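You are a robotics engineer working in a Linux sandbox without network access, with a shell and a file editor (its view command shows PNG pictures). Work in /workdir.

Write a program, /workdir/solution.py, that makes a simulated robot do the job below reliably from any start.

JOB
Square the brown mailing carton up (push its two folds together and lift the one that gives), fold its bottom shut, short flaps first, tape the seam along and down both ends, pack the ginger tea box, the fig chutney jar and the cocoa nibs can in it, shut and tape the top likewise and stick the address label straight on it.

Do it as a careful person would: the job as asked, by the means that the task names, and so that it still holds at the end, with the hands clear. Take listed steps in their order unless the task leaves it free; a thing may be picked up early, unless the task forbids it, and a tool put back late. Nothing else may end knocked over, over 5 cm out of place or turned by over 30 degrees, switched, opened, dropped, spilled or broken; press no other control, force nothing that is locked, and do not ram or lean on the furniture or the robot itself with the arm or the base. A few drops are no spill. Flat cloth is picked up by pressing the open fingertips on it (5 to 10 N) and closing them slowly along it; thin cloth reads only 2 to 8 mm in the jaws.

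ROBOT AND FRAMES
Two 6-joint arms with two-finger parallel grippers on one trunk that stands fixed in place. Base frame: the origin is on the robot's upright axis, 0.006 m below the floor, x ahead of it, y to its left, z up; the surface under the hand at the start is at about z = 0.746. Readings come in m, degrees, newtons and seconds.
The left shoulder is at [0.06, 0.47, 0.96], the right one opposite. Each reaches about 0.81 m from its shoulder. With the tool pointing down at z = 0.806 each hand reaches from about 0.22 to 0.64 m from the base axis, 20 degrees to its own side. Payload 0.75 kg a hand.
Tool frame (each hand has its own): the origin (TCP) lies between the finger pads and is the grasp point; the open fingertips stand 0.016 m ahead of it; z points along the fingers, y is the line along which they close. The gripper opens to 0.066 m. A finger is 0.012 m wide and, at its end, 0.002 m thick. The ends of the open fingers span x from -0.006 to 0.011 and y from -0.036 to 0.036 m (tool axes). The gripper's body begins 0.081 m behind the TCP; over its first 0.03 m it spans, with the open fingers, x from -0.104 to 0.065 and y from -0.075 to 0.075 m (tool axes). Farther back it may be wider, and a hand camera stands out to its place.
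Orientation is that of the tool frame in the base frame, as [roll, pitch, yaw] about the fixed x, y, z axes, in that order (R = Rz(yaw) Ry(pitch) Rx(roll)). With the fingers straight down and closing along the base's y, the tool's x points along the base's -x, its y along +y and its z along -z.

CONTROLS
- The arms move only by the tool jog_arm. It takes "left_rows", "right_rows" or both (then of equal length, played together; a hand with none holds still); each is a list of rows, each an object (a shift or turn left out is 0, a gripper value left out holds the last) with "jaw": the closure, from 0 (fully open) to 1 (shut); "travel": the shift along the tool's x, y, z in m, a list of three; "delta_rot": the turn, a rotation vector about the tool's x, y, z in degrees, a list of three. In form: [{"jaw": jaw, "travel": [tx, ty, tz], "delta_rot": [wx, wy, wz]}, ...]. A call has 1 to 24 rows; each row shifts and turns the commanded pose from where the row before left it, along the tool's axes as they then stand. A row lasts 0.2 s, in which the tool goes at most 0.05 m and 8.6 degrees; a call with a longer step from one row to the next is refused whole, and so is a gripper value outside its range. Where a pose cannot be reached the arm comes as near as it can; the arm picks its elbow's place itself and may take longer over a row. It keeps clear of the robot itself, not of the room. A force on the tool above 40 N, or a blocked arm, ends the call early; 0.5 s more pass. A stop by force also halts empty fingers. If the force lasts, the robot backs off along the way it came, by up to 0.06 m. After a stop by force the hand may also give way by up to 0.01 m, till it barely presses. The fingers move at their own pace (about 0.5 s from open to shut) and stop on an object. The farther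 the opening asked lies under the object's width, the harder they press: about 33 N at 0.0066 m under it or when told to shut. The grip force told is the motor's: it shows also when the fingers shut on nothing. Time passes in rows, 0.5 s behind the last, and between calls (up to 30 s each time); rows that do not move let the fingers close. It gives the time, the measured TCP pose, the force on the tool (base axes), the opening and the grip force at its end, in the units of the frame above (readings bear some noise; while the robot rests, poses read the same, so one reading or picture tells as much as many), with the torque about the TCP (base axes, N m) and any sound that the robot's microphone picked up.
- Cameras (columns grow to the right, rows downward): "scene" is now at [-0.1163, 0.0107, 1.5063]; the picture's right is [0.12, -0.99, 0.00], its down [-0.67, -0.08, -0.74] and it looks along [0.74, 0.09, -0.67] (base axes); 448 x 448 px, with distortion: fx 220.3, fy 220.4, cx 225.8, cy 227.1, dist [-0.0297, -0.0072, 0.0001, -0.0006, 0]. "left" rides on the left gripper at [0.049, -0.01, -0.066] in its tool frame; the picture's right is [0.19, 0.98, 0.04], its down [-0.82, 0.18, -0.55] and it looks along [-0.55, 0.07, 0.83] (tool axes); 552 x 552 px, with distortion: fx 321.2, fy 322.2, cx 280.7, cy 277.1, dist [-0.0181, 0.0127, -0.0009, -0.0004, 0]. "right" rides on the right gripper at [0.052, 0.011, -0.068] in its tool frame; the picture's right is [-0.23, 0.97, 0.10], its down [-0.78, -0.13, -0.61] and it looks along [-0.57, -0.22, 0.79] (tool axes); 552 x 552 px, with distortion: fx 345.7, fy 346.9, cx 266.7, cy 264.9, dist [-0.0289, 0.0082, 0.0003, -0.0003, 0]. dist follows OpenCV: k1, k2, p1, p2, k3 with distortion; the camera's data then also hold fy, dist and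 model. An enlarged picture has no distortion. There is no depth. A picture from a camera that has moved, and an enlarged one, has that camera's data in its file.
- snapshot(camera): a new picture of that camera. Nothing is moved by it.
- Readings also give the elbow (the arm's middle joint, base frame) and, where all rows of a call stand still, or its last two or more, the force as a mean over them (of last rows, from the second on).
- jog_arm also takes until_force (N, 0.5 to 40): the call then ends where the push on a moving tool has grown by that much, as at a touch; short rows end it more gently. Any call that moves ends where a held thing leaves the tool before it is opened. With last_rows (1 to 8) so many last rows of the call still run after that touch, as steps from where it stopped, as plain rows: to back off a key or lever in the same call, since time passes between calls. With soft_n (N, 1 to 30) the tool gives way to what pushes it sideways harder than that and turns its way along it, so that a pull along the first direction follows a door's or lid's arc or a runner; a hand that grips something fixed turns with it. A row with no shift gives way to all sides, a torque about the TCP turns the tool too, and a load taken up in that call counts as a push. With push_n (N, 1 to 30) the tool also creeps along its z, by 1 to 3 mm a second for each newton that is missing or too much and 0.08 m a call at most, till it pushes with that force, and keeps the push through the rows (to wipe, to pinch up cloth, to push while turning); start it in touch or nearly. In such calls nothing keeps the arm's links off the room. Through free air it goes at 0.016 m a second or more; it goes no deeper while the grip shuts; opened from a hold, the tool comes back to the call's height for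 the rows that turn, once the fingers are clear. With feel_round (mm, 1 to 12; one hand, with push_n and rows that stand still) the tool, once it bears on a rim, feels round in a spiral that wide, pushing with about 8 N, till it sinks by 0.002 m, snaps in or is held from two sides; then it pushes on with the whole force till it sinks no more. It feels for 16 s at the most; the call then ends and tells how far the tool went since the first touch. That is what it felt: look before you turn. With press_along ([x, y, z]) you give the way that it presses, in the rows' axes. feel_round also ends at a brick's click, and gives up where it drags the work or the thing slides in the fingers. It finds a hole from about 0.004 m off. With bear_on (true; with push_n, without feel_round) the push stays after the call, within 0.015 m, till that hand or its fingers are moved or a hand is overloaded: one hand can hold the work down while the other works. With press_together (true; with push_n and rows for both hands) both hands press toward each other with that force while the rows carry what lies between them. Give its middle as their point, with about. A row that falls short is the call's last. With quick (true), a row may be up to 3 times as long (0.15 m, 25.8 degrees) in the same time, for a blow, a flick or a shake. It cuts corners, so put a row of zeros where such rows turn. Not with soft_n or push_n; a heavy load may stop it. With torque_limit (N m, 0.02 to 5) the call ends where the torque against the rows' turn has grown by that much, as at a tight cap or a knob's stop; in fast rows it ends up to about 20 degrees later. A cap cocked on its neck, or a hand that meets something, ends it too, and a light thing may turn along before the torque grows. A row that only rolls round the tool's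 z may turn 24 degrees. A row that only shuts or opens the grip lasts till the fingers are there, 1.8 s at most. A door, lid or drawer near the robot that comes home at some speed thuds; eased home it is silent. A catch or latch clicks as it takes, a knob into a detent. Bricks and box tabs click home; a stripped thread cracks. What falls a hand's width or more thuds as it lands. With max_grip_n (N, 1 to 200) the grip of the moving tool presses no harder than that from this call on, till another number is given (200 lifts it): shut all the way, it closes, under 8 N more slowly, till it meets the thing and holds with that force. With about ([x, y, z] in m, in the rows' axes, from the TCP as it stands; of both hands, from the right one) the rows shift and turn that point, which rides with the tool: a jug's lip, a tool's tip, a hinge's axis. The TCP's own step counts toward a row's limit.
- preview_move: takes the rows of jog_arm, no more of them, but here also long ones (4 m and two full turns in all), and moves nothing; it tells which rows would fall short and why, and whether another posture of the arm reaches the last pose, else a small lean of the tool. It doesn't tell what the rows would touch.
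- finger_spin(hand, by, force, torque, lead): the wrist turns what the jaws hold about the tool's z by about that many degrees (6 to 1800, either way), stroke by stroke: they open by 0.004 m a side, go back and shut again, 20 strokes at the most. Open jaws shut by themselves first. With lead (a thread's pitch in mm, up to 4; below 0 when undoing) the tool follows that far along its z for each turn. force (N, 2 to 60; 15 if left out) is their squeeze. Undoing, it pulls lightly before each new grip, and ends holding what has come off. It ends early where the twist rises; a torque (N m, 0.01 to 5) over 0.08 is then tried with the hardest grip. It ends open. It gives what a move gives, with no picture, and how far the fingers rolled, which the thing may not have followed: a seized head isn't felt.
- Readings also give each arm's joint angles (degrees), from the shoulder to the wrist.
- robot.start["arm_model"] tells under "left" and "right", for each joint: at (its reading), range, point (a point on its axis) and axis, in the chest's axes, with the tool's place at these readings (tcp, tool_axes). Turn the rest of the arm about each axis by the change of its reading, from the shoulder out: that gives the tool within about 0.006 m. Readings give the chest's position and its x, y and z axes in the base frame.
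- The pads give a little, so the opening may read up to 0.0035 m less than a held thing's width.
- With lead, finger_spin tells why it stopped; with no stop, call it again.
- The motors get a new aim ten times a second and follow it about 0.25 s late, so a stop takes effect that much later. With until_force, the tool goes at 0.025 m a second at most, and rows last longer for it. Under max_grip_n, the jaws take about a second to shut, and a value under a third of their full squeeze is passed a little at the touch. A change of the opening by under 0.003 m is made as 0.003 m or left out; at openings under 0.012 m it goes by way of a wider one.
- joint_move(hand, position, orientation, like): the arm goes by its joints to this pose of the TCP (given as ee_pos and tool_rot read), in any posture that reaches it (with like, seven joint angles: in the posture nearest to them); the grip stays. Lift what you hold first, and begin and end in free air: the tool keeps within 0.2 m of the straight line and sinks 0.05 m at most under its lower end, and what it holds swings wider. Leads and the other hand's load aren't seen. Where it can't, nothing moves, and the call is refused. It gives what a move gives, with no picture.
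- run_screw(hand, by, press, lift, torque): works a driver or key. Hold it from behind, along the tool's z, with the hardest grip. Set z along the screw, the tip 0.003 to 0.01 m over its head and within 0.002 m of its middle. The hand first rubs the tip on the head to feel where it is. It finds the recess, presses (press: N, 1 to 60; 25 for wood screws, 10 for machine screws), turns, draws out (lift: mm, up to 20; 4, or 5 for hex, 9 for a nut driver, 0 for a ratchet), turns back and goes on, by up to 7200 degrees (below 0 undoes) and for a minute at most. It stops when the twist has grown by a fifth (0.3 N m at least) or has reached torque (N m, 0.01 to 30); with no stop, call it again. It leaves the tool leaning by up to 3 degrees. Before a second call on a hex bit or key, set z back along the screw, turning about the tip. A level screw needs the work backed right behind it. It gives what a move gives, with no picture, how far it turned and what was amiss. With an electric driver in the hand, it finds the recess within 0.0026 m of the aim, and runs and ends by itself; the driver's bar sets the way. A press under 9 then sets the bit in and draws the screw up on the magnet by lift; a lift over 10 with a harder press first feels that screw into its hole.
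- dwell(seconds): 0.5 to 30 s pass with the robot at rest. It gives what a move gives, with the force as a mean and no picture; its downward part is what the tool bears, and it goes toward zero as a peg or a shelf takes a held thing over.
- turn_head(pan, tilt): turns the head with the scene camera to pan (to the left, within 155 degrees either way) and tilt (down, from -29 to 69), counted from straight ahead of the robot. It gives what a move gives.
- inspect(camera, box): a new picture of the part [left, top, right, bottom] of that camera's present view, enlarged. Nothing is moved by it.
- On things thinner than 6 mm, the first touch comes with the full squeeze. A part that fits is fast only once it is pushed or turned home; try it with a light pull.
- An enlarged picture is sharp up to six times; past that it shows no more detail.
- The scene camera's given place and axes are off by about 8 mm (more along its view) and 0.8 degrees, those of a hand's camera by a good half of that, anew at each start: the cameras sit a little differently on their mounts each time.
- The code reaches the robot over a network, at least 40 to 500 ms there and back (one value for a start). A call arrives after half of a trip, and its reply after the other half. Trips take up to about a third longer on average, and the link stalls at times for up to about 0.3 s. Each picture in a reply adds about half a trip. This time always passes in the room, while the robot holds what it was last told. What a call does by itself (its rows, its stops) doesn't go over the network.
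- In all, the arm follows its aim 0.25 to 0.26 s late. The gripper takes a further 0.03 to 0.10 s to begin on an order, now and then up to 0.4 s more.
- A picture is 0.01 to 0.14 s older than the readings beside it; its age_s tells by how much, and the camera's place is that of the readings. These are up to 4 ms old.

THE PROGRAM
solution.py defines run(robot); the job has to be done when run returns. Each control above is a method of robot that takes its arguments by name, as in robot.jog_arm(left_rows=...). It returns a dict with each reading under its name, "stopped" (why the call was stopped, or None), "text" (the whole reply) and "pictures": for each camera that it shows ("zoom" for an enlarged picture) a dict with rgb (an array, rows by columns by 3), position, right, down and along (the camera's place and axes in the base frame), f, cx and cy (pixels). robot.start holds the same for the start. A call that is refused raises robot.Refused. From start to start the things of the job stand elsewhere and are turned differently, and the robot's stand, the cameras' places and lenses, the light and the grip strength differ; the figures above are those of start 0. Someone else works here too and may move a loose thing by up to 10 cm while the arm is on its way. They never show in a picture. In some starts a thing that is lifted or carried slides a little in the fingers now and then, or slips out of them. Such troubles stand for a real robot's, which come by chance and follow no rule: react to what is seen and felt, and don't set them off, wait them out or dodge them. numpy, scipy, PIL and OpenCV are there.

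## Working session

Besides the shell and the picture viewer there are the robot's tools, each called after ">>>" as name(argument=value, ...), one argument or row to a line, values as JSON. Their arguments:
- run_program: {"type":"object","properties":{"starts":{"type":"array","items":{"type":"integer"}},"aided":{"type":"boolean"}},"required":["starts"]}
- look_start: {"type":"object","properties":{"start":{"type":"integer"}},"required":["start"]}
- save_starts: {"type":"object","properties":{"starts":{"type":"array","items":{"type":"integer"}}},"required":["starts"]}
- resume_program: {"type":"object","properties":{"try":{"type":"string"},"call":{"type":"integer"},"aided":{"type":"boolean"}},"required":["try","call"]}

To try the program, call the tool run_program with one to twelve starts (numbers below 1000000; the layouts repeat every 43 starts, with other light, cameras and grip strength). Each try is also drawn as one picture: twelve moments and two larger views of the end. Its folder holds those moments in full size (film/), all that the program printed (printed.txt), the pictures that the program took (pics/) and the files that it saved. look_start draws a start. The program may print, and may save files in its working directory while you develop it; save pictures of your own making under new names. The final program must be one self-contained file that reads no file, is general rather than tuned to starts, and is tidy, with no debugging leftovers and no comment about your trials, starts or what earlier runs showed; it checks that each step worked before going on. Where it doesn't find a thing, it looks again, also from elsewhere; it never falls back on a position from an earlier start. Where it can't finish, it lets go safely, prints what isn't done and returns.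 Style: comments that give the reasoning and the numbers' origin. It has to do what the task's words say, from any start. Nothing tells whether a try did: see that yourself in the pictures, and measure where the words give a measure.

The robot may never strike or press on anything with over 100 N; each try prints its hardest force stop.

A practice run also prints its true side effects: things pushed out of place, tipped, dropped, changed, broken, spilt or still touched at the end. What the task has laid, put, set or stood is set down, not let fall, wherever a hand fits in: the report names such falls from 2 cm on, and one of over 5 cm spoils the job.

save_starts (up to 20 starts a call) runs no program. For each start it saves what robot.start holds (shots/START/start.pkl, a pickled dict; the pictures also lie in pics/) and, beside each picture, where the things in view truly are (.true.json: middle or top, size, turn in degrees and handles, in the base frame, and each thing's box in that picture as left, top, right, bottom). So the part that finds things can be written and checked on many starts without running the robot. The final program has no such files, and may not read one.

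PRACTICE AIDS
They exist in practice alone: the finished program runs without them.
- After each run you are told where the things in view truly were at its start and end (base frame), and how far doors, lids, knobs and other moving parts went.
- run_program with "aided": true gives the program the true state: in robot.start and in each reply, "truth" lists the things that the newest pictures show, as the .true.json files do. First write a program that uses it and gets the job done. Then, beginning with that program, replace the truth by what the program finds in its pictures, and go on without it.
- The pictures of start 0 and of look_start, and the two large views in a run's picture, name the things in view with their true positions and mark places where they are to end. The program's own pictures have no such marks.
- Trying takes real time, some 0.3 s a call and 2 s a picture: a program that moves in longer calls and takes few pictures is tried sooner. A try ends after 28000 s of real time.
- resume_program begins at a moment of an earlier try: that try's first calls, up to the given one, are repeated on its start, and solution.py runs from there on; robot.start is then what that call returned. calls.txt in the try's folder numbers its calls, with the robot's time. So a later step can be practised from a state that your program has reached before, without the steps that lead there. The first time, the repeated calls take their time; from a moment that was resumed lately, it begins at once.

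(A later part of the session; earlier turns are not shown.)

>>> run_program(
  starts=[20,21,22,23,24,25,26,27,28,29],
  aided=true,
)

```text
start 20: the program ran to its end; ended at 1143 s after 438 calls; force stops 0; side effects: none; picture: runs/114_start20/film.png
truly, at the start (base frame, m): brown mailing carton middle [0.445, -0.148, 0.735], turned -79.0 degrees; ginger tea box middle [0.254, 0.06, 0.761], turned -84.0 degrees; brown mailing carton inside top [0.401, -0.156, 0.811], turned -79.0 degrees; fig chutney jar middle [0.367, 0.022, 0.766], turned -105.0 degrees; cocoa nibs can middle [0.366, 0.113, 0.767], turned -71.0 degrees; address label middle [0.505, 0.143, 0.808], turned -93.0 degrees; label feeder middle [0.531, 0.142, 0.77], turned -93.0 degrees; brown mailing carton left bottom flap middle [0.355, -0.13, 0.741], turned to 0.0 degrees (shut 90.0, open 0.0); brown mailing carton front bottom flap middle [0.358, -0.165, 0.735], turned to 0.0 degrees (shut 90.0, open 0.0); brown mailing carton left wall middle [0.438, -0.113, 0.741], turned to 2.0 degrees (shut 90.0, open 0.0); brown mailing carton back bottom flap middle [0.388, -0.312, 0.744], turned to 0.0 degrees (shut 90.0, open 0.0); brown mailing carton left top flap middle [0.521, -0.096, 0.741], turned to 0.0 degrees (shut 90.0, open 0.0); brown mailing carton back wall middle [0.475, -0.294, 0.744], turned to 178.0 degrees (shut 90.0, open 0.0); brown mailing carton front top flap middle [0.532, -0.13, 0.735], turned to 0.0 degrees (shut 90.0, open 0.0); brown mailing carton back top flap middle [0.562, -0.277, 0.744], turned to 0.0 degrees (shut 90.0, open 0.0)
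truly, at the end (base frame, m): brown mailing carton middle [0.432, -0.195, 0.785], turned -74.0 degrees; fig chutney jar middle [0.313, -0.21, 0.771], turned 81.0 degrees; cocoa nibs can middle [0.365, -0.169, 0.774], turned -78.0 degrees; address label middle [0.343, -0.221, 0.838], turned -162.0 degrees
truly, parts that move: brown mailing carton left bottom flap turns from 90 (shut) to 0 (open) degrees: 0 at the start, 0 to 95.1 on the way, 89.7 at the end; brown mailing carton front bottom flap turns from 90 (shut) to 0 (open) degrees: 0 at the start, -1.5 to 90.3 on the way, 90 at the end; brown mailing carton left wall turns from 90 (shut) to 0 (open) degrees: 2 at the start, 2 to 133.1 on the way, 88.4 at the end; brown mailing carton back bottom flap turns from 90 (shut) to 0 (open) degrees: 0 at the start, -1.5 to 90.3 on the way, 90 at the end; brown mailing carton left top flap turns from 90 (shut) to 0 (open) degrees: 0 at the start, 0 to 92.2 on the way, 89.9 at the end; brown mailing carton back wall turns from 90 (shut) to 0 (open) degrees: 178 at the start, 46.9 to 178 on the way, 91.6 at the end; brown mailing carton front top flap turns from 90 (shut) to 0 (open) degrees: 0 at the start, 0 to 90.3 on the way, 90.2 at the end; brown mailing carton back top flap turns from 90 (shut) to 0 (open) degrees: 0 at the start, 0 to 90.3 on the way, 90.2 at the end
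The end

start 21: the program ran to its end; ended at 1170 s after 466 calls; force stops 0; side effects: none; picture: runs/114_start21/film.png
truly, at the start (base frame, m): brown mailing carton middle [0.458, -0.112, 0.749], turned -76.0 degrees; ginger tea box middle [0.305, 0.179, 0.777], turned 173.0 degrees; brown mailing carton inside top [0.415, -0.123, 0.826], turned -76.0 degrees; fig chutney jar middle [0.411, 0.098, 0.78], turned -87.0 degrees; cocoa nibs can middle [0.396, 0.223, 0.783], turned -90.0 degrees; address label middle [0.521, 0.181, 0.822], turned -77.0 degrees; brown mailing carton left bottom flap middle [0.367, -0.099, 0.755], turned to 0.0 degrees (shut 90.0, open 0.0); brown mailing carton front bottom flap middle [0.372, -0.134, 0.749], turned to 0.0 degrees (shut 90.0, open 0.0); brown mailing carton left wall middle [0.449, -0.078, 0.755], turned to 2.0 degrees (shut 90.0, open 0.0); brown mailing carton back bottom flap middle [0.409, -0.28, 0.758], turned to 0.0 degrees (shut 90.0, open 0.0); brown mailing carton back wall middle [0.495, -0.257, 0.758], turned to 178.0 degrees (shut 90.0, open 0.0); label feeder middle [0.547, 0.187, 0.785], turned -77.0 degrees; brown mailing carton left top flap middle [0.531, -0.057, 0.755], turned to 0.0 degrees (shut 90.0, open 0.0); brown mailing carton front top flap middle [0.544, -0.09, 0.749], turned to 0.0 degrees (shut 90.0, open 0.0); brown mailing carton back top flap middle [0.581, -0.235, 0.758], turned to 0.0 degrees (shut 90.0, open 0.0); red tape gun middle [0.468, -0.444, 0.776], turned -24.0 degrees
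truly, at the end (base frame, m): brown mailing carton middle [0.427, -0.196, 0.8], turned -75.0 degrees; ginger tea box middle [0.375, -0.238, 0.783], turned 1.0 degrees; fig chutney jar middle [0.307, -0.207, 0.786], turned 8.0 degrees; cocoa nibs can middle [0.36, -0.167, 0.79], turned -95.0 degrees; address label middle [0.34, -0.219, 0.852], turned -163.0 degrees; red tape gun middle [0.467, -0.445, 0.776], turned -29.0 degrees; brown mailing carton right top flap middle [0.372, -0.29, 0.846], turned to 89.9 degrees (shut 90.0, open 0.0)
truly, parts that move: brown mailing carton left bottom flap turns from 90 (shut) to 0 (open) degrees: 0 at the start, 0 to 95.7 on the way, 89.7 at the end; brown mailing carton front bottom flap turns from 90 (shut) to 0 (open) degrees: 0 at the start, 0 to 90.3 on the way, 90 at the end; brown mailing carton left wall turns from 90 (shut) to 0 (open) degrees: 2 at the start, 2 to 135 on the way, 88.3 at the end; brown mailing carton back bottom flap turns from 90 (shut) to 0 (open) degrees: 0 at the start, 0 to 90.3 on the way, 90 at the end; brown mailing carton back wall turns from 90 (shut) to 0 (open) degrees: 178 at the start, 45 to 178 on the way, 91.7 at the end; brown mailing carton left top flap turns from 90 (shut) to 0 (open) degrees: 0 at the start, 0 to 93.3 on the way, 89.9 at the end; brown mailing carton front top flap turns from 90 (shut) to 0 (open) degrees: 0 at the start, 0 to 90.3 on the way, 90.2 at the end; brown mailing carton back top flap turns from 90 (shut) to 0 (open) degrees: 0 at the start, -0.1 to 90.3 on the way, 90.2 at the end
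TROUBLE n=262 pack bring pick trace _logged_play play: a move was stopped: stopped in row 7 (left hand): the held thing left the tool; the commanded pose is now the measured one
Trying again, as a move was stopped: stopped in row 7 (left hand): the held thing left the tool; the commanded pose is now the measured one.
The end

start 22: the program ran to its end; ended at 1256 s after 534 calls; force stops 0; side effects: none; picture: runs/114_start22/film.png
truly, at the start (base frame, m): brown mailing carton middle [0.49, -0.336, 0.751], turned -107.0 degrees; ginger tea box middle [0.338, 0.0, 0.779], turned -108.0 degrees; brown mailing carton inside top [0.447, -0.323, 0.827], turned -107.0 degrees; fig chutney jar middle [0.468, -0.124, 0.782], turned -79.0 degrees; cocoa nibs can middle [0.479, -0.034, 0.787], turned -83.0 degrees; address label middle [0.596, -0.018, 0.824], turned -117.0 degrees; brown mailing carton front bottom flap middle [0.405, -0.311, 0.751], turned to 0.0 degrees (shut 90.0, open 0.0); brown mailing carton left bottom flap middle [0.419, -0.278, 0.757], turned to 0.0 degrees (shut 90.0, open 0.0); brown mailing carton back bottom flap middle [0.362, -0.455, 0.76], turned to 0.0 degrees (shut 90.0, open 0.0); brown mailing carton left wall middle [0.5, -0.303, 0.757], turned to 2.0 degrees (shut 90.0, open 0.0); brown mailing carton back wall middle [0.447, -0.48, 0.76], turned to 178.0 degrees (shut 90.0, open 0.0); brown mailing carton left top flap middle [0.581, -0.327, 0.757], turned to 0.0 degrees (shut 90.0, open 0.0); brown mailing carton front top flap middle [0.575, -0.362, 0.751], turned to 0.0 degrees (shut 90.0, open 0.0); brown mailing carton back top flap middle [0.532, -0.505, 0.76], turned to 0.0 degrees (shut 90.0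, open 0.0)
truly, at the end (base frame, m): brown mailing carton middle [0.466, -0.175, 0.801], turned -68.0 degrees; address label middle [0.379, -0.207, 0.854], turned -157.0 degrees; red tape gun middle [0.423, -0.725, 0.778], turned 36.0 degrees
truly, parts that move: brown mailing carton front bottom flap turns from 90 (shut) to 0 (open) degrees: 0 at the start, 0 to 90.8 on the way, 90 at the end; brown mailing carton left bottom flap turns from 90 (shut) to 0 (open) degrees: 0 at the start, 0 to 100.1 on the way, 89.7 at the end; brown mailing carton back bottom flap turns from 90 (shut) to 0 (open) degrees: 0 at the start, 0 to 90.3 on the way, 90 at the end; brown mailing carton left wall turns from 90 (shut) to 0 (open) degrees: 2 at the start, 2 to 134.7 on the way, 89.9 at the end; brown mailing carton back wall turns from 90 (shut) to 0 (open) degrees: 178 at the start, 45.3 to 178 on the way, 90.1 at the end; brown mailing carton left top flap turns from 90 (shut) to 0 (open) degrees: 0 at the start, 0 to 100.6 on the way, 89.9 at the end; brown mailing carton front top flap turns from 90 (shut) to 0 (open) degrees: 0 at the start, -0.1 to 90.3 on the way, 90.2 at the end; brown mailing carton back top flap turns from 90 (shut) to 0 (open) degrees: 0 at the start, -0.9 to 90.8 on the way, 90.2 at the end
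TROUBLE n=129 square_up make_room clear bring put_down enter: the right hand has no room or no reach for its way
Trying again, as the right hand has no room or no reach for its way.
TROUBLE n=150 square_up make_room clear bring put_down enter: the right hand has no room or no reach for its way
Trying again, as the right hand has no room or no reach for its way.
TROUBLE n=169 square_up make_room clear bring put_down enter: the right hand has no room or no reach for its way
Trying again, as the right hand has no room or no reach for its way.
TROUBLE n=437 tape take_gun hover: the tape gun does not stay in one place
Trying again, as the tape gun does not stay in one place.
The end

start 23: the program ran to its end; ended at 1105 s after 452 calls; force stops 0; side effects: none; picture: runs/114_start23/film.png
truly, at the start (base frame, m): ginger tea box middle [0.301, 0.026, 0.776], turned 81.0 degrees; brown mailing carton inside top [0.42, -0.209, 0.824], turned -129.0 degrees; fig chutney jar middle [0.369, -0.031, 0.778], turned -109.0 degrees; cocoa nibs can middle [0.394, 0.069, 0.782], turned -69.0 degrees; address label middle [0.513, 0.015, 0.821], turned -63.0 degrees; brown mailing carton back bottom flap middle [0.292, -0.298, 0.756], turned to 0.0 degrees (shut 90.0, open 0.0); brown mailing carton back wall middle [0.361, -0.354, 0.756], turned to 178.0 degrees (shut 90.0, open 0.0); brown mailing carton front bottom flap middle [0.386, -0.181, 0.747], turned to 0.0 degrees (shut 90.0, open 0.0); brown mailing carton left bottom flap middle [0.411, -0.156, 0.754], turned to 0.0 degrees (shut 90.0, open 0.0); brown mailing carton left wall middle [0.477, -0.21, 0.754], turned to 2.0 degrees (shut 90.0, open 0.0); brown mailing carton back top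 flap middle [0.43, -0.409, 0.756], turned to 0.0 degrees (shut 90.0, open 0.0); brown mailing carton front top flap middle [0.524, -0.293, 0.747], turned to 0.0 degrees (shut 90.0, open 0.0); brown mailing carton left top flap middle [0.543, -0.263, 0.754], turned to 0.0 degrees (shut 90.0, open 0.0); label feeder middle [0.536, 0.027, 0.783], turned -63.0 degrees
truly, at the end (base frame, m): brown mailing carton middle [0.43, -0.189, 0.798], turned -74.0 degrees; ginger tea box middle [0.384, -0.232, 0.783], turned -176.0 degrees; brown mailing carton inside top [0.357, -0.21, 0.753], turned -74.0 degrees; fig chutney jar middle [0.31, -0.2, 0.785], turned 166.0 degrees; cocoa nibs can middle [0.362, -0.161, 0.789], turned -49.0 degrees; address label middle [0.337, -0.217, 0.85], turned -163.0 degrees; red tape gun middle [0.446, -0.684, 0.774], turned -25.0 degrees; brown mailing carton right top flap middle [0.376, -0.285, 0.845], turned to 89.9 degrees (shut 90.0, open 0.0)
truly, parts that move: brown mailing carton back bottom flap turns from 90 (shut) to 0 (open) degrees: 0 at the start, 0 to 90.3 on the way, 90 at the end; brown mailing carton back wall turns from 90 (shut) to 0 (open) degrees: 178 at the start, 49.2 to 178 on the way, 92.5 at the end; brown mailing carton front bottom flap turns from 90 (shut) to 0 (open) degrees: 0 at the start, 0 to 90.3 on the way, 90 at the end; brown mailing carton left bottom flap turns from 90 (shut) to 0 (open) degrees: 0 at the start, 0 to 97.3 on the way, 89.7 at the end; brown mailing carton left wall turns from 90 (shut) to 0 (open) degrees: 2 at the start, 2 to 130.8 on the way, 87.5 at the end; brown mailing carton back top flap turns from 90 (shut) to 0 (open) degrees: 0 at the start, -0.1 to 90.7 on the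 way, 90.2 at the end; brown mailing carton front top flap turns from 90 (shut) to 0 (open) degrees: 0 at the start, 0 to 90.3 on the way, 90.2 at the end; brown mailing carton left top flap turns from 90 (shut) to 0 (open) degrees: 0 at the start, 0 to 95.4 on the way, 89.9 at the end
The end

start 24: the program ran to its end; ended at 1273 s after 510 calls; force stops 0; side effects: none; picture: runs/114_start24/film.png
truly, at the start (base frame, m): brown mailing carton middle [0.411, -0.094, 0.747], turned -78.0 degrees; ginger tea box middle [0.3, 0.186, 0.776], turned 47.0 degrees; brown mailing carton inside top [0.367, -0.103, 0.823], turned -78.0 degrees; fig chutney jar middle [0.366, 0.15, 0.778], turned -96.0 degrees; cocoa nibs can middle [0.377, 0.262, 0.781], turned -82.0 degrees; address label middle [0.51, 0.186, 0.82], turned -72.0 degrees; label feeder middle [0.535, 0.194, 0.782], turned -72.0 degrees; brown mailing carton left bottom flap middle [0.32, -0.077, 0.753], turned to 0.0 degrees (shut 90.0, open 0.0); brown mailing carton front bottom flap middle [0.324, -0.113, 0.747], turned to 0.0 degrees (shut 90.0, open 0.0); brown mailing carton left wall middle [0.403, -0.06, 0.753], turned to 2.0 degrees (shut 90.0, open 0.0); brown mailing carton back bottom flap middle [0.355, -0.259, 0.756], turned to 0.0 degrees (shut 90.0, open 0.0); brown mailing carton back wall middle [0.442, -0.241, 0.756], turned to 178.0 degrees (shut 90.0, open 0.0); brown mailing carton left top flap middle [0.486, -0.042, 0.753], turned to 0.0 degrees (shut 90.0, open 0.0); brown mailing carton front top flap middle [0.497, -0.076, 0.747], turned to 0.0 degrees (shut 90.0, open 0.0); brown mailing carton back top flap middle [0.529, -0.222, 0.756], turned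 to 0.0 degrees (shut 90.0, open 0.0); carton leaflet middle [0.734, -0.181, 0.878], turned -86.0 degrees
truly, at the end (base frame, m): brown mailing carton middle [0.434, -0.143, 0.797], turned -66.0 degrees; ginger tea box middle [0.389, -0.195, 0.783], turned 9.0 degrees; fig chutney jar middle [0.318, -0.17, 0.784], turned 89.0 degrees; cocoa nibs can middle [0.363, -0.131, 0.788], turned 158.0 degrees; address label middle [0.347, -0.187, 0.85], turned -156.0 degrees; red tape gun middle [0.407, -0.505, 0.774], turned -49.0 degrees
truly, parts that move: brown mailing carton left bottom flap turns from 90 (shut) to 0 (open) degrees: 0 at the start, 0 to 95.1 on the way, 89.7 at the end; brown mailing carton front bottom flap turns from 90 (shut) to 0 (open) degrees: 0 at the start, 0 to 90.3 on the way, 90 at the end; brown mailing carton left wall turns from 90 (shut) to 0 (open) degrees: 2 at the start, 2 to 130.8 on the way, 88.6 at the end; brown mailing carton back bottom flap turns from 90 (shut) to 0 (open) degrees: 0 at the start, 0 to 90.3 on the way, 90 at the end; brown mailing carton back wall turns from 90 (shut) to 0 (open) degrees: 178 at the start, 49.2 to 178 on the way, 91.4 at the end; brown mailing carton left top flap turns from 90 (shut) to 0 (open) degrees: 0 at the start, 0 to 90.5 on the way, 89.9 at the end; brown mailing carton front top flap turns from 90 (shut) to 0 (open) degrees: 0 at the start, -0.6 to 90.3 on the way, 90.2 at the end; brown mailing carton back top flap turns from 90 (shut) to 0 (open) degrees: 0 at the start, -0.1 to 90.3 on the way, 90.2 at the end
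The end

start 25: the program ran to its end; ended at 515 s after 250 calls; force stops 0; side effects: none; picture: runs/114_start25/film.png
truly, at the start (base frame, m): brown mailing carton middle [0.276, -0.325, 0.747], turned -104.0 degrees; ginger tea box middle [0.218, -0.007, 0.777], turned -91.0 degrees; brown mailing carton inside top [0.233, -0.314, 0.823], turned -104.0 degrees; fig chutney jar middle [0.271, -0.036, 0.778], turned -108.0 degrees; cocoa nibs can middle [0.319, 0.062, 0.784], turned -81.0 degrees; address label middle [0.406, -0.034, 0.82], turned -107.0 degrees; label feeder middle [0.431, -0.042, 0.782], turned -107.0 degrees; carton leaflet middle [0.526, -0.43, 0.878], turned -115.0 degrees; brown mailing carton left bottom flap middle [0.203, -0.27, 0.753], turned to 0.0 degrees (shut 90.0, open 0.0); brown mailing carton left wall middle [0.285, -0.291, 0.753], turned to 2.0 degrees (shut 90.0, open 0.0); brown mailing carton left top flap middle [0.367, -0.312, 0.753], turned to 0.0 degrees (shut 90.0, open 0.0); brown mailing carton front top flap middle [0.362, -0.347, 0.747], turned to 0.0 degrees (shut 90.0, open 0.0); brown mailing carton back top flap middle [0.325, -0.492, 0.756], turned to 0.0 degrees (shut 90.0, open 0.0); brown mailing carton back wall middle [0.239, -0.47, 0.756], turned to 178.0 degrees (shut 90.0, open 0.0); brown mailing carton back bottom flap middle [0.153, -0.448, 0.756], turned to 0.0 degrees (shut 90.0, open 0.0)
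truly, at the end (base frame, m): brown mailing carton middle [0.276, -0.325, 0.747], turned -104.0 degrees; ginger tea box middle [0.218, -0.007, 0.777], turned -91.0 degrees; brown mailing carton inside top [0.233, -0.314, 0.823], turned -104.0 degrees; fig chutney jar middle [0.271, -0.036, 0.778], turned -108.0 degrees; cocoa nibs can middle [0.319, 0.062, 0.784], turned -81.0 degrees; address label middle [0.406, -0.034, 0.82], turned -107.0 degrees; red tape gun middle [0.139, -0.701, 0.774], turned -12.0 degrees; brown mailing carton right top flap middle [0.313, -0.525, 0.749], turned to -0.0 degrees (shut 90.0, open 0.0); brown mailing carton right wall middle [0.23, -0.504, 0.749], turned to 2.0 degrees (shut 90.0, open 0.0); brown mailing carton back top flap middle [0.325, -0.492, 0.756], turned to 0.0 degrees (shut 90.0, open 0.0); brown mailing carton back wall middle [0.239, -0.47, 0.756], turned to 178.0 degrees (shut 90.0, open 0.0); carton leaflet middle [0.535, -0.447, 0.878], turned -112.0 degrees
truly, parts that move: brown mailing carton left bottom flap turns from 90 (shut) to 0 (open) degrees: 0 at the start, 0 to 0 on the way, 0 at the end; brown mailing carton left wall turns from 90 (shut) to 0 (open) degrees: 2 at the start, 2 to 2 on the way, 2 at the end; brown mailing carton left top flap turns from 90 (shut) to 0 (open) degrees: 0 at the start, 0 to 0 on the way, 0 at the end; brown mailing carton front top flap turns from 90 (shut) to 0 (open) degrees: 0 at the start, 0 to 0 on the way, 0 at the end; brown mailing carton back top flap turns from 90 (shut) to 0 (open) degrees: 0 at the start, 0 to 0 on the way, 0 at the end; brown mailing carton back wall turns from 90 (shut) to 0 (open) degrees: 178 at the start, 178 to 178 on the way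, 178 at the end; brown mailing carton back bottom flap turns from 90 (shut) to 0 (open) degrees: 0 at the start, 0 to 0 on the way, 0 at the end; brown mailing carton front bottom flap turns from 90 (shut) to 0 (open) degrees: 0 at the start, 0 to 0 on the way, 0 at the end
TROUBLE n=87 survey locate: the tape gun is nowhere to be seen
Trying again, as the tape gun is nowhere to be seen.
TROUBLE n=126 survey locate: the tape gun is nowhere to be seen
Trying again, as the tape gun is nowhere to be seen.
TROUBLE n=172 survey locate: the tape gun is nowhere to be seen
Trying again, as the tape gun is nowhere to be seen.
TROUBLE n=211 survey locate: the tape gun is nowhere to be seen
Trying again, as the tape gun is nowhere to be seen.
TROUBLE n=250 survey locate: the tape gun is nowhere to be seen
Stopped in 0 find the things

start 26: the program ran to its end; ended at 1121 s after 429 calls; force stops 0; side effects: none; picture: runs/114_start26/film.png
truly, at the start (base frame, m): brown mailing carton middle [0.42, -0.346, 0.737], turned -65.0 degrees; ginger tea box middle [0.293, -0.07, 0.763], turned -97.0 degrees; brown mailing carton inside top [0.379, -0.365, 0.813], turned -65.0 degrees; fig chutney jar middle [0.38, -0.094, 0.768], turned -116.0 degrees; cocoa nibs can middle [0.391, -0.007, 0.773], turned -86.0 degrees; address label middle [0.55, -0.061, 0.81], turned -110.0 degrees; brown mailing carton back bottom flap middle [0.403, -0.519, 0.746], turned to 0.0 degrees (shut 90.0, open 0.0); brown mailing carton front bottom flap middle [0.339, -0.383, 0.737], turned to 0.0 degrees (shut 90.0, open 0.0); brown mailing carton left bottom flap middle [0.328, -0.35, 0.743], turned to 0.0 degrees (shut 90.0, open 0.0); label feeder middle [0.575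, -0.069, 0.772], turned -110.0 degrees; brown mailing carton back wall middle [0.484, -0.481, 0.746], turned to 178.0 degrees (shut 90.0, open 0.0); brown mailing carton left wall middle [0.405, -0.314, 0.743], turned to 2.0 degrees (shut 90.0, open 0.0); brown mailing carton left top flap middle [0.481, -0.278, 0.743], turned to 0.0 degrees (shut 90.0, open 0.0); red tape gun middle [0.339, -0.715, 0.764], turned 32.0 degrees; brown mailing carton back top flap middle [0.564, -0.443, 0.746], turned to 0.0 degrees (shut 90.0, open 0.0); brown mailing carton front top flap middle [0.5, -0.308, 0.737], turned to 0.0 degrees (shut 90.0, open 0.0)
truly, at the end (base frame, m): brown mailing carton middle [0.423, -0.203, 0.787], turned -77.0 degrees; ginger tea box middle [0.376, -0.244, 0.77], turned 0.0 degrees; fig chutney jar middle [0.295, -0.209, 0.773], turned 154.0 degrees; cocoa nibs can middle [0.355, -0.171, 0.78], turned -6.0 degrees; address label middle [0.328, -0.225, 0.84], turned -166.0 degrees; red tape gun middle [0.347, -0.72, 0.764], turned 28.0 degrees
truly, parts that move: brown mailing carton back bottom flap turns from 90 (shut) to 0 (open) degrees: 0 at the start, 0 to 90.3 on the way, 90 at the end; brown mailing carton front bottom flap turns from 90 (shut) to 0 (open) degrees: 0 at the start, 0 to 90.6 on the way, 90 at the end; brown mailing carton left bottom flap turns from 90 (shut) to 0 (open) degrees: 0 at the start, 0 to 95.4 on the way, 89.7 at the end; brown mailing carton back wall turns from 90 (shut) to 0 (open) degrees: 178 at the start, 45.4 to 178 on the way, 90.3 at the end; brown mailing carton left wall turns from 90 (shut) to 0 (open) degrees: 2 at the start, 2 to 134.6 on the way, 89.7 at the end; brown mailing carton left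 top flap turns from 90 (shut) to 0 (open) degrees: 0 at the start, 0 to 91.6 on the way, 89.9 at the end; brown mailing carton back top flap turns from 90 (shut) to 0 (open) degrees: 0 at the start, -0.5 to 90.4 on the way, 90.2 at the end; brown mailing carton front top flap turns from 90 (shut) to 0 (open) degrees: 0 at the start, 0 to 90.3 on the way, 90.2 at the end
The end

start 27: the program ran to its end; ended at 1248 s after 510 calls; force stops 1, the hardest at 40 N; side effects: none; picture: runs/114_start27/film.png
truly, at the start (base frame, m): brown mailing carton middle [0.378, -0.106, 0.742], turned -98.0 degrees; ginger tea box middle [0.251, 0.093, 0.77], turned -175.0 degrees; brown mailing carton inside top [0.334, -0.101, 0.819], turned -98.0 degrees; fig chutney jar middle [0.35, 0.116, 0.773], turned -100.0 degrees; cocoa nibs can middle [0.328, 0.189, 0.777], turned -72.0 degrees; address label middle [0.46, 0.152, 0.816], turned -60.0 degrees; brown mailing carton back wall middle [0.358, -0.255, 0.751], turned to 178.0 degrees (shut 90.0, open 0.0); brown mailing carton back top flap middle [0.446, -0.267, 0.751], turned to 0.0 degrees (shut 90.0, open 0.0); brown mailing carton back bottom flap middle [0.27, -0.243, 0.751], turned to 0.0 degrees (shut 90.0, open 0.0); brown mailing carton left wall middle [0.383, -0.072, 0.749], turned to 2.0 degrees (shut 90.0, open 0.0); brown mailing carton front top flap middle [0.466, -0.118, 0.742], turned to 0.0 degrees (shut 90.0, open 0.0); label feeder middle [0.482, 0.165, 0.778], turned -60.0 degrees; brown mailing carton front bottom flap middle [0.29, -0.095, 0.742], turned to 0.0 degrees (shut 90.0, open 0.0); brown mailing carton left top flap middle [0.467, -0.083, 0.749], turned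 to 0.0 degrees (shut 90.0, open 0.0); brown mailing carton left bottom flap middle [0.298, -0.06, 0.749], turned to 0.0 degrees (shut 90.0, open 0.0); carton leaflet middle [0.689, -0.133, 0.873], turned -90.0 degrees
truly, at the end (base frame, m): brown mailing carton middle [0.435, -0.143, 0.793], turned -67.0 degrees; fig chutney jar middle [0.309, -0.17, 0.779], turned 57.0 degrees; cocoa nibs can middle [0.36, -0.126, 0.784], turned 18.0 degrees; address label middle [0.345, -0.183, 0.845], turned -158.0 degrees; red tape gun middle [0.408, -0.539, 0.769], turned 19.0 degrees
truly, parts that move: brown mailing carton back wall turns from 90 (shut) to 0 (open) degrees: 178 at the start, 46.1 to 178 on the way, 90.2 at the end; brown mailing carton back top flap turns from 90 (shut) to 0 (open) degrees: 0 at the start, -0.5 to 90.3 on the way, 90.2 at the end; brown mailing carton back bottom flap turns from 90 (shut) to 0 (open) degrees: 0 at the start, 0 to 90.3 on the way, 90 at the end; brown mailing carton left wall turns from 90 (shut) to 0 (open) degrees: 2 at the start, 2 to 133.9 on the way, 89.8 at the end; brown mailing carton front top flap turns from 90 (shut) to 0 (open) degrees: 0 at the start, -0.2 to 90.3 on the way, 90.2 at the end; brown mailing carton front bottom flap turns from 90 (shut) to 0 (open) degrees: 0 at the start, 0 to 90.3 on the way, 90 at the end; brown mailing carton left top flap turns from 90 (shut) to 0 (open) degrees: 0 at the start, 0 to 96.7 on the way, 89.9 at the end; brown mailing carton left bottom flap turns from 90 (shut) to 0 (open) degrees: 0 at the start, 0 to 94.3 on the way, 89.7 at the end
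TROUBLE n=134 square_up make_room drag trace: the left arm cannot reach along its way
Trying again, as the left arm cannot reach along its way.
TROUBLE n=154 square_up both trace _logged_play play: a move was stopped: stopped in row 9 (right hand): the force on the tool passed its limit at 40 N (the readings are from after the stop); the commanded pose is now the measured one
Trying again, as a move was stopped: stopped in row 9 (right hand): the force on the tool passed its limit at 40 N (the readings are from after the stop); the commanded pose is now the measured one.
TROUBLE n=340 pack bring pick trace _logged_play play: a move was stopped: stopped in row 8 (left hand): the held thing left the tool; the commanded pose is now the measured one
Trying again, as a move was stopped: stopped in row 8 (left hand): the held thing left the tool; the commanded pose is now the measured one.
The end

start 28: the program ran to its end; ended at 1061 s after 434 calls; force stops 0; side effects: none; picture: runs/114_start28/film.png
truly, at the start (base frame, m): brown mailing carton middle [0.362, -0.122, 0.74], turned -82.0 degrees; ginger tea box middle [0.302, 0.173, 0.77], turned -113.0 degrees; brown mailing carton inside top [0.318, -0.128, 0.817], turned -82.0 degrees; fig chutney jar middle [0.366, 0.071, 0.771], turned -86.0 degrees; cocoa nibs can middle [0.375, 0.176, 0.775], turned -76.0 degrees; address label middle [0.514, 0.101, 0.813], turned -115.0 degrees; label feeder middle [0.538, 0.09, 0.776], turned -115.0 degrees; brown mailing carton left bottom flap middle [0.273, -0.099, 0.746], turned to 0.0 degrees (shut 90.0, open 0.0); brown mailing carton left wall middle [0.357, -0.087, 0.746], turned to 2.0 degrees (shut 90.0, open 0.0); brown mailing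 carton front bottom flap middle [0.274, -0.134, 0.74], turned to 0.0 degrees (shut 90.0, open 0.0); brown mailing carton back bottom flap middle [0.296, -0.283, 0.749], turned to 0.0 degrees (shut 90.0, open 0.0); brown mailing carton back wall middle [0.384, -0.27, 0.749], turned to 178.0 degrees (shut 90.0, open 0.0); brown mailing carton left top flap middle [0.442, -0.075, 0.746], turned to 0.0 degrees (shut 90.0, open 0.0); brown mailing carton front top flap middle [0.45, -0.109, 0.74], turned to 0.0 degrees (shut 90.0, open 0.0); brown mailing carton back top flap middle [0.472, -0.257, 0.749], turned to 0.0 degrees (shut 90.0, open 0.0); red tape gun middle [0.36, -0.504, 0.767], turned 58.0 degrees
truly, at the end (base frame, m): brown mailing carton middle [0.432, -0.199, 0.791], turned -73.0 degrees; ginger tea box middle [0.38, -0.249, 0.777], turned -177.0 degrees; fig chutney jar middle [0.306, -0.216, 0.777], turned 69.0 degrees; cocoa nibs can middle [0.363, -0.18, 0.782], turned -117.0 degrees; address label middle [0.341, -0.227, 0.843], turned -162.0 degrees; red tape gun middle [0.367, -0.508, 0.767], turned 56.0 degrees
truly, parts that move: brown mailing carton left bottom flap turns from 90 (shut) to 0 (open) degrees: 0 at the start, 0 to 92.4 on the way, 89.7 at the end; brown mailing carton left wall turns from 90 (shut) to 0 (open) degrees: 2 at the start, 2 to 133.6 on the way, 89.3 at the end; brown mailing carton front bottom flap turns from 90 (shut) to 0 (open) degrees: 0 at the start, 0 to 90.3 on the way, 90 at the end; brown mailing carton back bottom flap turns from 90 (shut) to 0 (open) degrees: 0 at the start, 0 to 90.3 on the way, 90 at the end; brown mailing carton back wall turns from 90 (shut) to 0 (open) degrees: 178 at the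 start, 46.4 to 178 on the way, 90.7 at the end; brown mailing carton left top flap turns from 90 (shut) to 0 (open) degrees: 0 at the start, 0 to 94 on the way, 89.9 at the end; brown mailing carton front top flap turns from 90 (shut) to 0 (open) degrees: 0 at the start, -0.1 to 90.3 on the way, 90.2 at the end; brown mailing carton back top flap turns from 90 (shut) to 0 (open) degrees: 0 at the start, -0.6 to 90.3 on the way, 90.2 at the end
The end

start 29: the program ran to its end; ended at 1314 s after 512 calls; force stops 0; side effects: none; picture: runs/114_start29/film.png
truly, at the start (base frame, m): brown mailing carton middle [0.366, -0.201, 0.739], turned -99.0 degrees; ginger tea box middle [0.254, 0.039, 0.766], turned -95.0 degrees; brown mailing carton inside top [0.322, -0.194, 0.815], turned -99.0 degrees; fig chutney jar middle [0.339, -0.049, 0.77], turned -115.0 degrees; cocoa nibs can middle [0.372, 0.107, 0.774], turned -155.0 degrees; address label middle [0.497, 0.021, 0.812], turned -99.0 degrees; brown mailing carton back top flap middle [0.429, -0.364, 0.748], turned to 0.0 degrees (shut 90.0, open 0.0); carton leaflet middle [0.608, -0.392, 0.869], turned -94.0 degrees; brown mailing carton back wall middle [0.341, -0.349, 0.748], turned to 178.0 degrees (shut 90.0, open 0.0); brown mailing carton front top flap middle [0.454, -0.216, 0.739], turned to 0.0 degrees (shut 90.0, open 0.0); brown mailing carton left top flap middle [0.456, -0.18, 0.745], turned to 0.0 degrees (shut 90.0, open 0.0); brown mailing carton back bottom flap middle [0.254, -0.334, 0.748], turned to 0.0 degrees (shut 90.0, open 0.0); brown mailing carton left wall middle [0.372, -0.166, 0.745], turned to 2.0 degrees (shut 90.0, open 0.0); brown mailing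 carton front bottom flap middle [0.278, -0.186, 0.739], turned to 0.0 degrees (shut 90.0, open 0.0); brown mailing carton left bottom flap middle [0.288, -0.152, 0.745], turned to 0.0 degrees (shut 90.0, open 0.0); label feeder middle [0.523, 0.017, 0.774], turned -99.0 degrees
truly, at the end (base frame, m): brown mailing carton middle [0.427, -0.206, 0.789], turned -73.0 degrees; ginger tea box middle [0.38, -0.25, 0.772], turned 4.0 degrees; fig chutney jar middle [0.309, -0.219, 0.775], turned 132.0 degrees; cocoa nibs can middle [0.358, -0.182, 0.781], turned 138.0 degrees; address label middle [0.338, -0.234, 0.842], turned -160.0 degrees; red tape gun middle [0.259, -0.626, 0.766], turned -9.0 degrees; brown mailing carton right top flap middle [0.376, -0.299, 0.836], turned to 89.9 degrees (shut 90.0, open 0.0)
truly, parts that move: brown mailing carton back top flap turns from 90 (shut) to 0 (open) degrees: 0 at the start, -3.5 to 90.9 on the way, 90.2 at the end; brown mailing carton back wall turns from 90 (shut) to 0 (open) degrees: 178 at the start, 45 to 178 on the way, 90 at the end; brown mailing carton front top flap turns from 90 (shut) to 0 (open) degrees: 0 at the start, -0.3 to 90.3 on the way, 90.2 at the end; brown mailing carton left top flap turns from 90 (shut) to 0 (open) degrees: 0 at the start, 0 to 99.5 on the way, 89.9 at the end; brown mailing carton back bottom flap turns from 90 (shut) to 0 (open) degrees: 0 at the start, 0 to 90.3 on the way, 90 at the end; brown mailing carton left wall turns from 90 (shut) to 0 (open) degrees: 2 at the start, 2 to 135 on the way, 90 at the end; brown mailing carton front bottom flap turns from 90 (shut) to 0 (open) degrees: 0 at the start, 0 to 90.3 on the way, 90 at the end; brown mailing carton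 left bottom flap turns from 90 (shut) to 0 (open) degrees: 0 at the start, 0 to 91.8 on the way, 89.7 at the end
TROUBLE n=228 tape: the tape does not run along the seam and down both ends
Trying again, as the tape does not run along the seam and down both ends.
The end
```

```bash
cd /workdir; cat src/6_scene.py
```

```text
# ---------------------------------------------------------------------------- finding things

# Postures in which each hand's camera looks at the middle of the table from 0.2 to 0.3 m, with
# all joints as different as can be, so that their errors can be told apart.
LOOKOUTS = {
    'left': [(-57, 7, 101, 32, 52, 117), (-70, 1, 145, 93, 48, -5), (-61, 8, 112, -37, 36, -45),
             (-35, -20, 144, -68, 30, -71), (-56, 6, 123, -148, -24, -148),
             (2, 6, 137, 120, -72, -153), (-34, 7, 104, 143, -52, 63)],
    'right': [(-22, 7, 134, 59, 81, 11), (-1, 2, 116, 11, 58, -134), (-31, -12, 143, -122, -35, -96),
              (40, 8, 98, -154, -64, -80), (55, -3, 145, -117, 34, -4),
              (40, -20, 143, -18, 53, 81), (49, 7, 107, 148, -80, 137)]}
# High up and to the side, where an arm hides nothing from the scene camera.
PARKS = {'left': (.3, .47, 1.06), 'right': (.25, -.65, 1.08)}
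# An outline that is really there lies on edges for this share of its length; for the smaller one
# where it hardly stands out from the table. Misplaced ones reach up to 0.55.
SURE, FAINT = .66, .6


class Scene:
    """What is where on the table, as the cameras show it."""

    def __init__(self, rig):
        self.rig = rig
        self.table, self.seat, self.top = .742, Pose(), None     # until they are calibrated
        self.whole = None
        self.carton = self.gun = self.feeder = self.leaflet = None
        self.goods = []
        # Until the things are found, keep above anything as tall as the goods, and out of the
        # far middle of the table, where a leaflet stands up.
        self.unknown = [block(Pose(), (.1, -1.2, .5), (1.3, .8, .83)),
                        block(Pose(), (.55, -.7, .7), (1, .12, 1.02))]

    def blocks(self, *but):
        things = [self.carton, self.gun, self.feeder, self.leaflet, *self.goods]
        return self.unknown or [part for thing in things if thing not in but for part in thing.blocks()]

    def travel(self, arm, posture, width=None, but=()):
        top = block(Pose(), (0, -1.5, 0), (1.5, 1.5, self.table))
        self.rig.travel(arm, posture, [top, *BODY, *self.blocks(*but)], width)

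    def park(self, arm):
        self.travel(arm, arm.solve([Pose(PARKS[arm.side], tool(0, 0))], 1)[0][0])

    def zoom(self, points):
        """The part of the scene camera's view that holds the points, enlarged six times at most."""
        pixels = self.whole.project(np.reshape(points, (-1, 3)))
        size = len(self.whole.rgb)
        half = np.clip(np.ptp(pixels, axis=0).max() / 2 + 7, size / 12, size / 2)
        middle = np.clip((pixels.min(0) + pixels.max(0)) / 2, half, size - half)
        box = np.rint([*middle - half, *middle + half]).astype(int).tolist()
        view = View(self.rig.call('inspect', camera='scene', box=box)['pictures']['zoom'])
        view.camera = view.camera @ self.seat
        for arm in self.rig.arms:
            middles, radii = arm.balls(arm.read + arm.offset, load=NOTHING)
            view.hide(BASE, middles[0], radii)
        return view

    def hand_view(self, arm):
        view = View(self.rig.call('inspect', camera=arm.side, box=[16, 16, 536, 536])['pictures']['zoom'])
        view.camera = arm.camera(view.camera, arm.read)
        middles, radii = arm.balls(arm.read + arm.offset, load=NOTHING)
        view.hide((), middles[0], radii)
        return view

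    def thirds(self):
        """The table within the arms' reach, in three overlapping parts: frame and picture of each."""
        frames = [Pose((.44, y, self.table)) for y in (.12, -.22, -.58)]
        parts = [(frame, self.zoom(frame @ lattice((-.24, .26), (-.23, .23), (0,)))) for frame in frames]
        if self.leaflet:        # its drawings could be taken for the things
            for _, view in parts:
                view.hide(self.leaflet.blocks())
        return parts

    def tour(self):
        """A shot from each lookout."""
        shots = []
        for arm in self.rig.arms:
            for posture in LOOKOUTS[arm.side]:
                self.travel(arm, vec(*posture))
                shots.append((self.hand_view(arm), arm, arm.read))
            self.park(arm)
        return shots

    def outline(self, thing, frame, reach, turned):
        yaw = {'yaw': turned} if thing.turned else {}
        return Outline(thing.model, frame, x=reach, y=reach, **yaw, **thing.sizes)

    def look(self, thing, frame, reach=.02, turned=8, arm=None):
        """How a thing is seen near `frame`, by the scene camera or by that of an arm."""
        outline = self.outline(thing, frame, reach, turned)
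        return outline.fit([self.hand_view(arm) if arm else self.zoom(outline.extent)])

    def peek(self, thing, frame):
        """The same for a wider range, seen from 0.33 m by the camera of a free hand that reaches there."""
        ways = [[Pose(frame.p, tool(yaw, tilt)) @ Pose((.13, 0, -.21))] for tilt in (0, 20) for yaw in range(0, 360, 45)]
        for arm in self.rig.arms:
            choice = arm.choose(ways, BODY + self.blocks(), self.rig.other(arm), width=WIDE)
            if choice.margin > .005 and not len(arm.load):
                self.travel(arm, choice.path[0], WIDE)
                seen = self.look(thing, frame, .12, thing.turned, arm=arm)
                self.park(arm)
                return seen
        return self.look(thing, frame)

    def guesses(self, thing, parts):
        """The likeliest place in each part of the table, the best first."""
        guesses = [self.outline(thing, Pose((*frame.p[:2], thing.pose.p[2]), thing.pose.R), .26,
                                thing.turned).fit([view]) for frame, view in parts]
        return sorted(guesses, key=lambda guess: -guess.quality)

    def search(self, thing, parts):
        """Looks closely at these places, also from elsewhere, till the thing is there."""
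        for look, guess in itertools.product([self.look, self.peek], self.guesses(thing, parts)):
            seen = look(thing, guess.pose)
            if seen.quality > SURE:
                thing.seen = seen
                return True
        return False

    def locate(self, thing, parts):
        """The same, and if need be once more with new pictures."""
        if not self.search(thing, parts) and not self.search(thing, self.thirds()):
            raise Trouble(f'the {thing.name} is nowhere to be seen')
        return thing

    def sight(self, thing, arm=None):
        """How a thing is seen where it should be, or failing that, round about."""
        seen = self.look(thing, thing.pose, arm=arm)
        if seen.quality > SURE:
            return seen
        return max(seen, self.look(thing, self.look(thing, thing.pose, .13, 40).pose), key=lambda fit: fit.quality)

    def spot(self, thing, arm=None, least=SURE):
        """Notes that, if the thing is really there. Close to where it should be, the quality `least` will do."""
        seen = self.sight(thing, arm)
        if seen.quality > (least if norm(seen.pose.p - thing.pose.p) < .04 else SURE):
            thing.seen = seen
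        return thing.seen is seen

    def find(self, thing, arm=None):
        """The same, and then with the arms out of the way, from above in case it is hidden, and all over the table."""
        if self.spot(thing, arm):
            return
        for each in self.rig.arms:
            self.park(each)
        if self.spot(thing, least=FAINT):
            return
        if thing in self.goods and (seen := self.peek(thing, thing.pose)).quality > SURE:
            thing.seen = seen
        elif not self.search(thing, self.thirds()):
            raise Trouble(f'the {thing.name} is not to be seen as it should be')

    def taped_down(self):
        """How far the tape runs down the carton's left end. It is a deeper brown than the card
        beside it, which has 1.7 times as much blue for its red, or more."""
        seen, depths = self.carton.seen, np.arange(.02, .06, .003)
        points = seen.pose @ np.array([[(y * cos(seen.skew) - END - CARD / 2, y, seen.rim + 2 * CARD - depth)
                                        for y in (-.014, -.006, .006, .014, -.042, -.034, .034, .042)] for depth in depths])
        view = self.zoom(points)
        blue = view.tints[view.index(view.project(points))][..., :2].prod(-1)
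        return depths[np.median(blue[:, 4:], 1) < 1.35 * np.median(blue[:, :4], 1)].min(initial=.06)

    def on_table(self, points):
        """How far the outermost point lies within the part of the table that is known."""
        return min(cv2.pointPolygonTest(self.top, point[:2].tolist(), True) for point in points)

    def take_bearings(self):
        """Calibrates cameras and arms, starting from their told places."""
        for arm in self.rig.arms:
            arm.correct()
            self.park(arm)
        self.rig.call('turn_head', pan=-15, tilt=52)
        self.whole = View(self.rig.call('snapshot', camera='scene')['pictures']['scene'])
        parts = self.thirds()
        self.carton = Thing('carton', flat_carton, flat_room, standing(Z * self.table, -90), 50)
        self.carton.seen = max((self.look(self.carton, guess.pose) for guess in self.guesses(self.carton, parts)),
                               key=lambda seen: seen.quality)
        x, y, _ = (self.carton.pose.inverse() @ np.dstack([GROUND, 0 * GROUND[..., 0]])).transpose(2, 0, 1)
        relief = ramp(x, (-END, WIDTH - END, WIDTH + END), (.0075, .0128, .0128), 0, 0) * (abs(y) < TUBE)
        shots = [(view, None, None) for _, view in parts] + self.tour()
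        self.table, self.seat, self.top = calibrate(shots, self.rig.arms, self.table, relief, self.rig.dice)

    def survey(self):
        facing, far = standing(Z * self.table, -90), Pose((.62, -.25, self.table))
        self.leaflet = self.locate(Thing('leaflet', leaflet, leaflet_room, far, 30),
                                   [(far, self.zoom(far @ lattice((-.15, .25), (-.45, .45), (0, .27))))])
        self.carton.seen.pose = facing
        self.gun = Thing('tape gun', tape_gun, gun_room, facing.shifted(Z * GUN_HALF), 180)
        self.feeder = Thing('label feeder', feeder, feeder_room, facing, 80)
        self.goods = [
            Thing('ginger tea box', tea_box, goods_room, facing, 90,
                  length=(.078, .094), width=(.04, .05), height=(.056, .064)),
            Thing('cocoa nibs can', can, goods_room, facing, None, width=(.048, .06), height=(.067, .078)),
            Thing('fig chutney jar', jar, goods_room, facing, None, width=(.05, .054), height=(.064, .068))]
        parts = self.thirds()
        for thing in (self.carton, self.gun, self.feeder, *self.goods):
            self.locate(thing, parts)
        self.unknown = []
        self.widen_table()

    def widen_table(self):
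        """The calibration has seen the table's front part; adds the rest, up to its side edges."""
        outline = Outline(table_sides, self.leaflet.pose, y=.15, yaw=14)
        seen = outline.fit([self.zoom(outline.extent)])
        if seen.quality > SURE:
            front = ((self.top[:, 0] - seen.pose.p[:2]) @ seen.pose.R[:2, 0]).min()
            corners = seen.pose @ lattice((front + .05, .1), (.02 - TABLE_HALF, TABLE_HALF - .02), (0,))
            self.top = cv2.convexHull(np.float32(np.vstack([self.top[:, 0], corners[:, :2]])))
```

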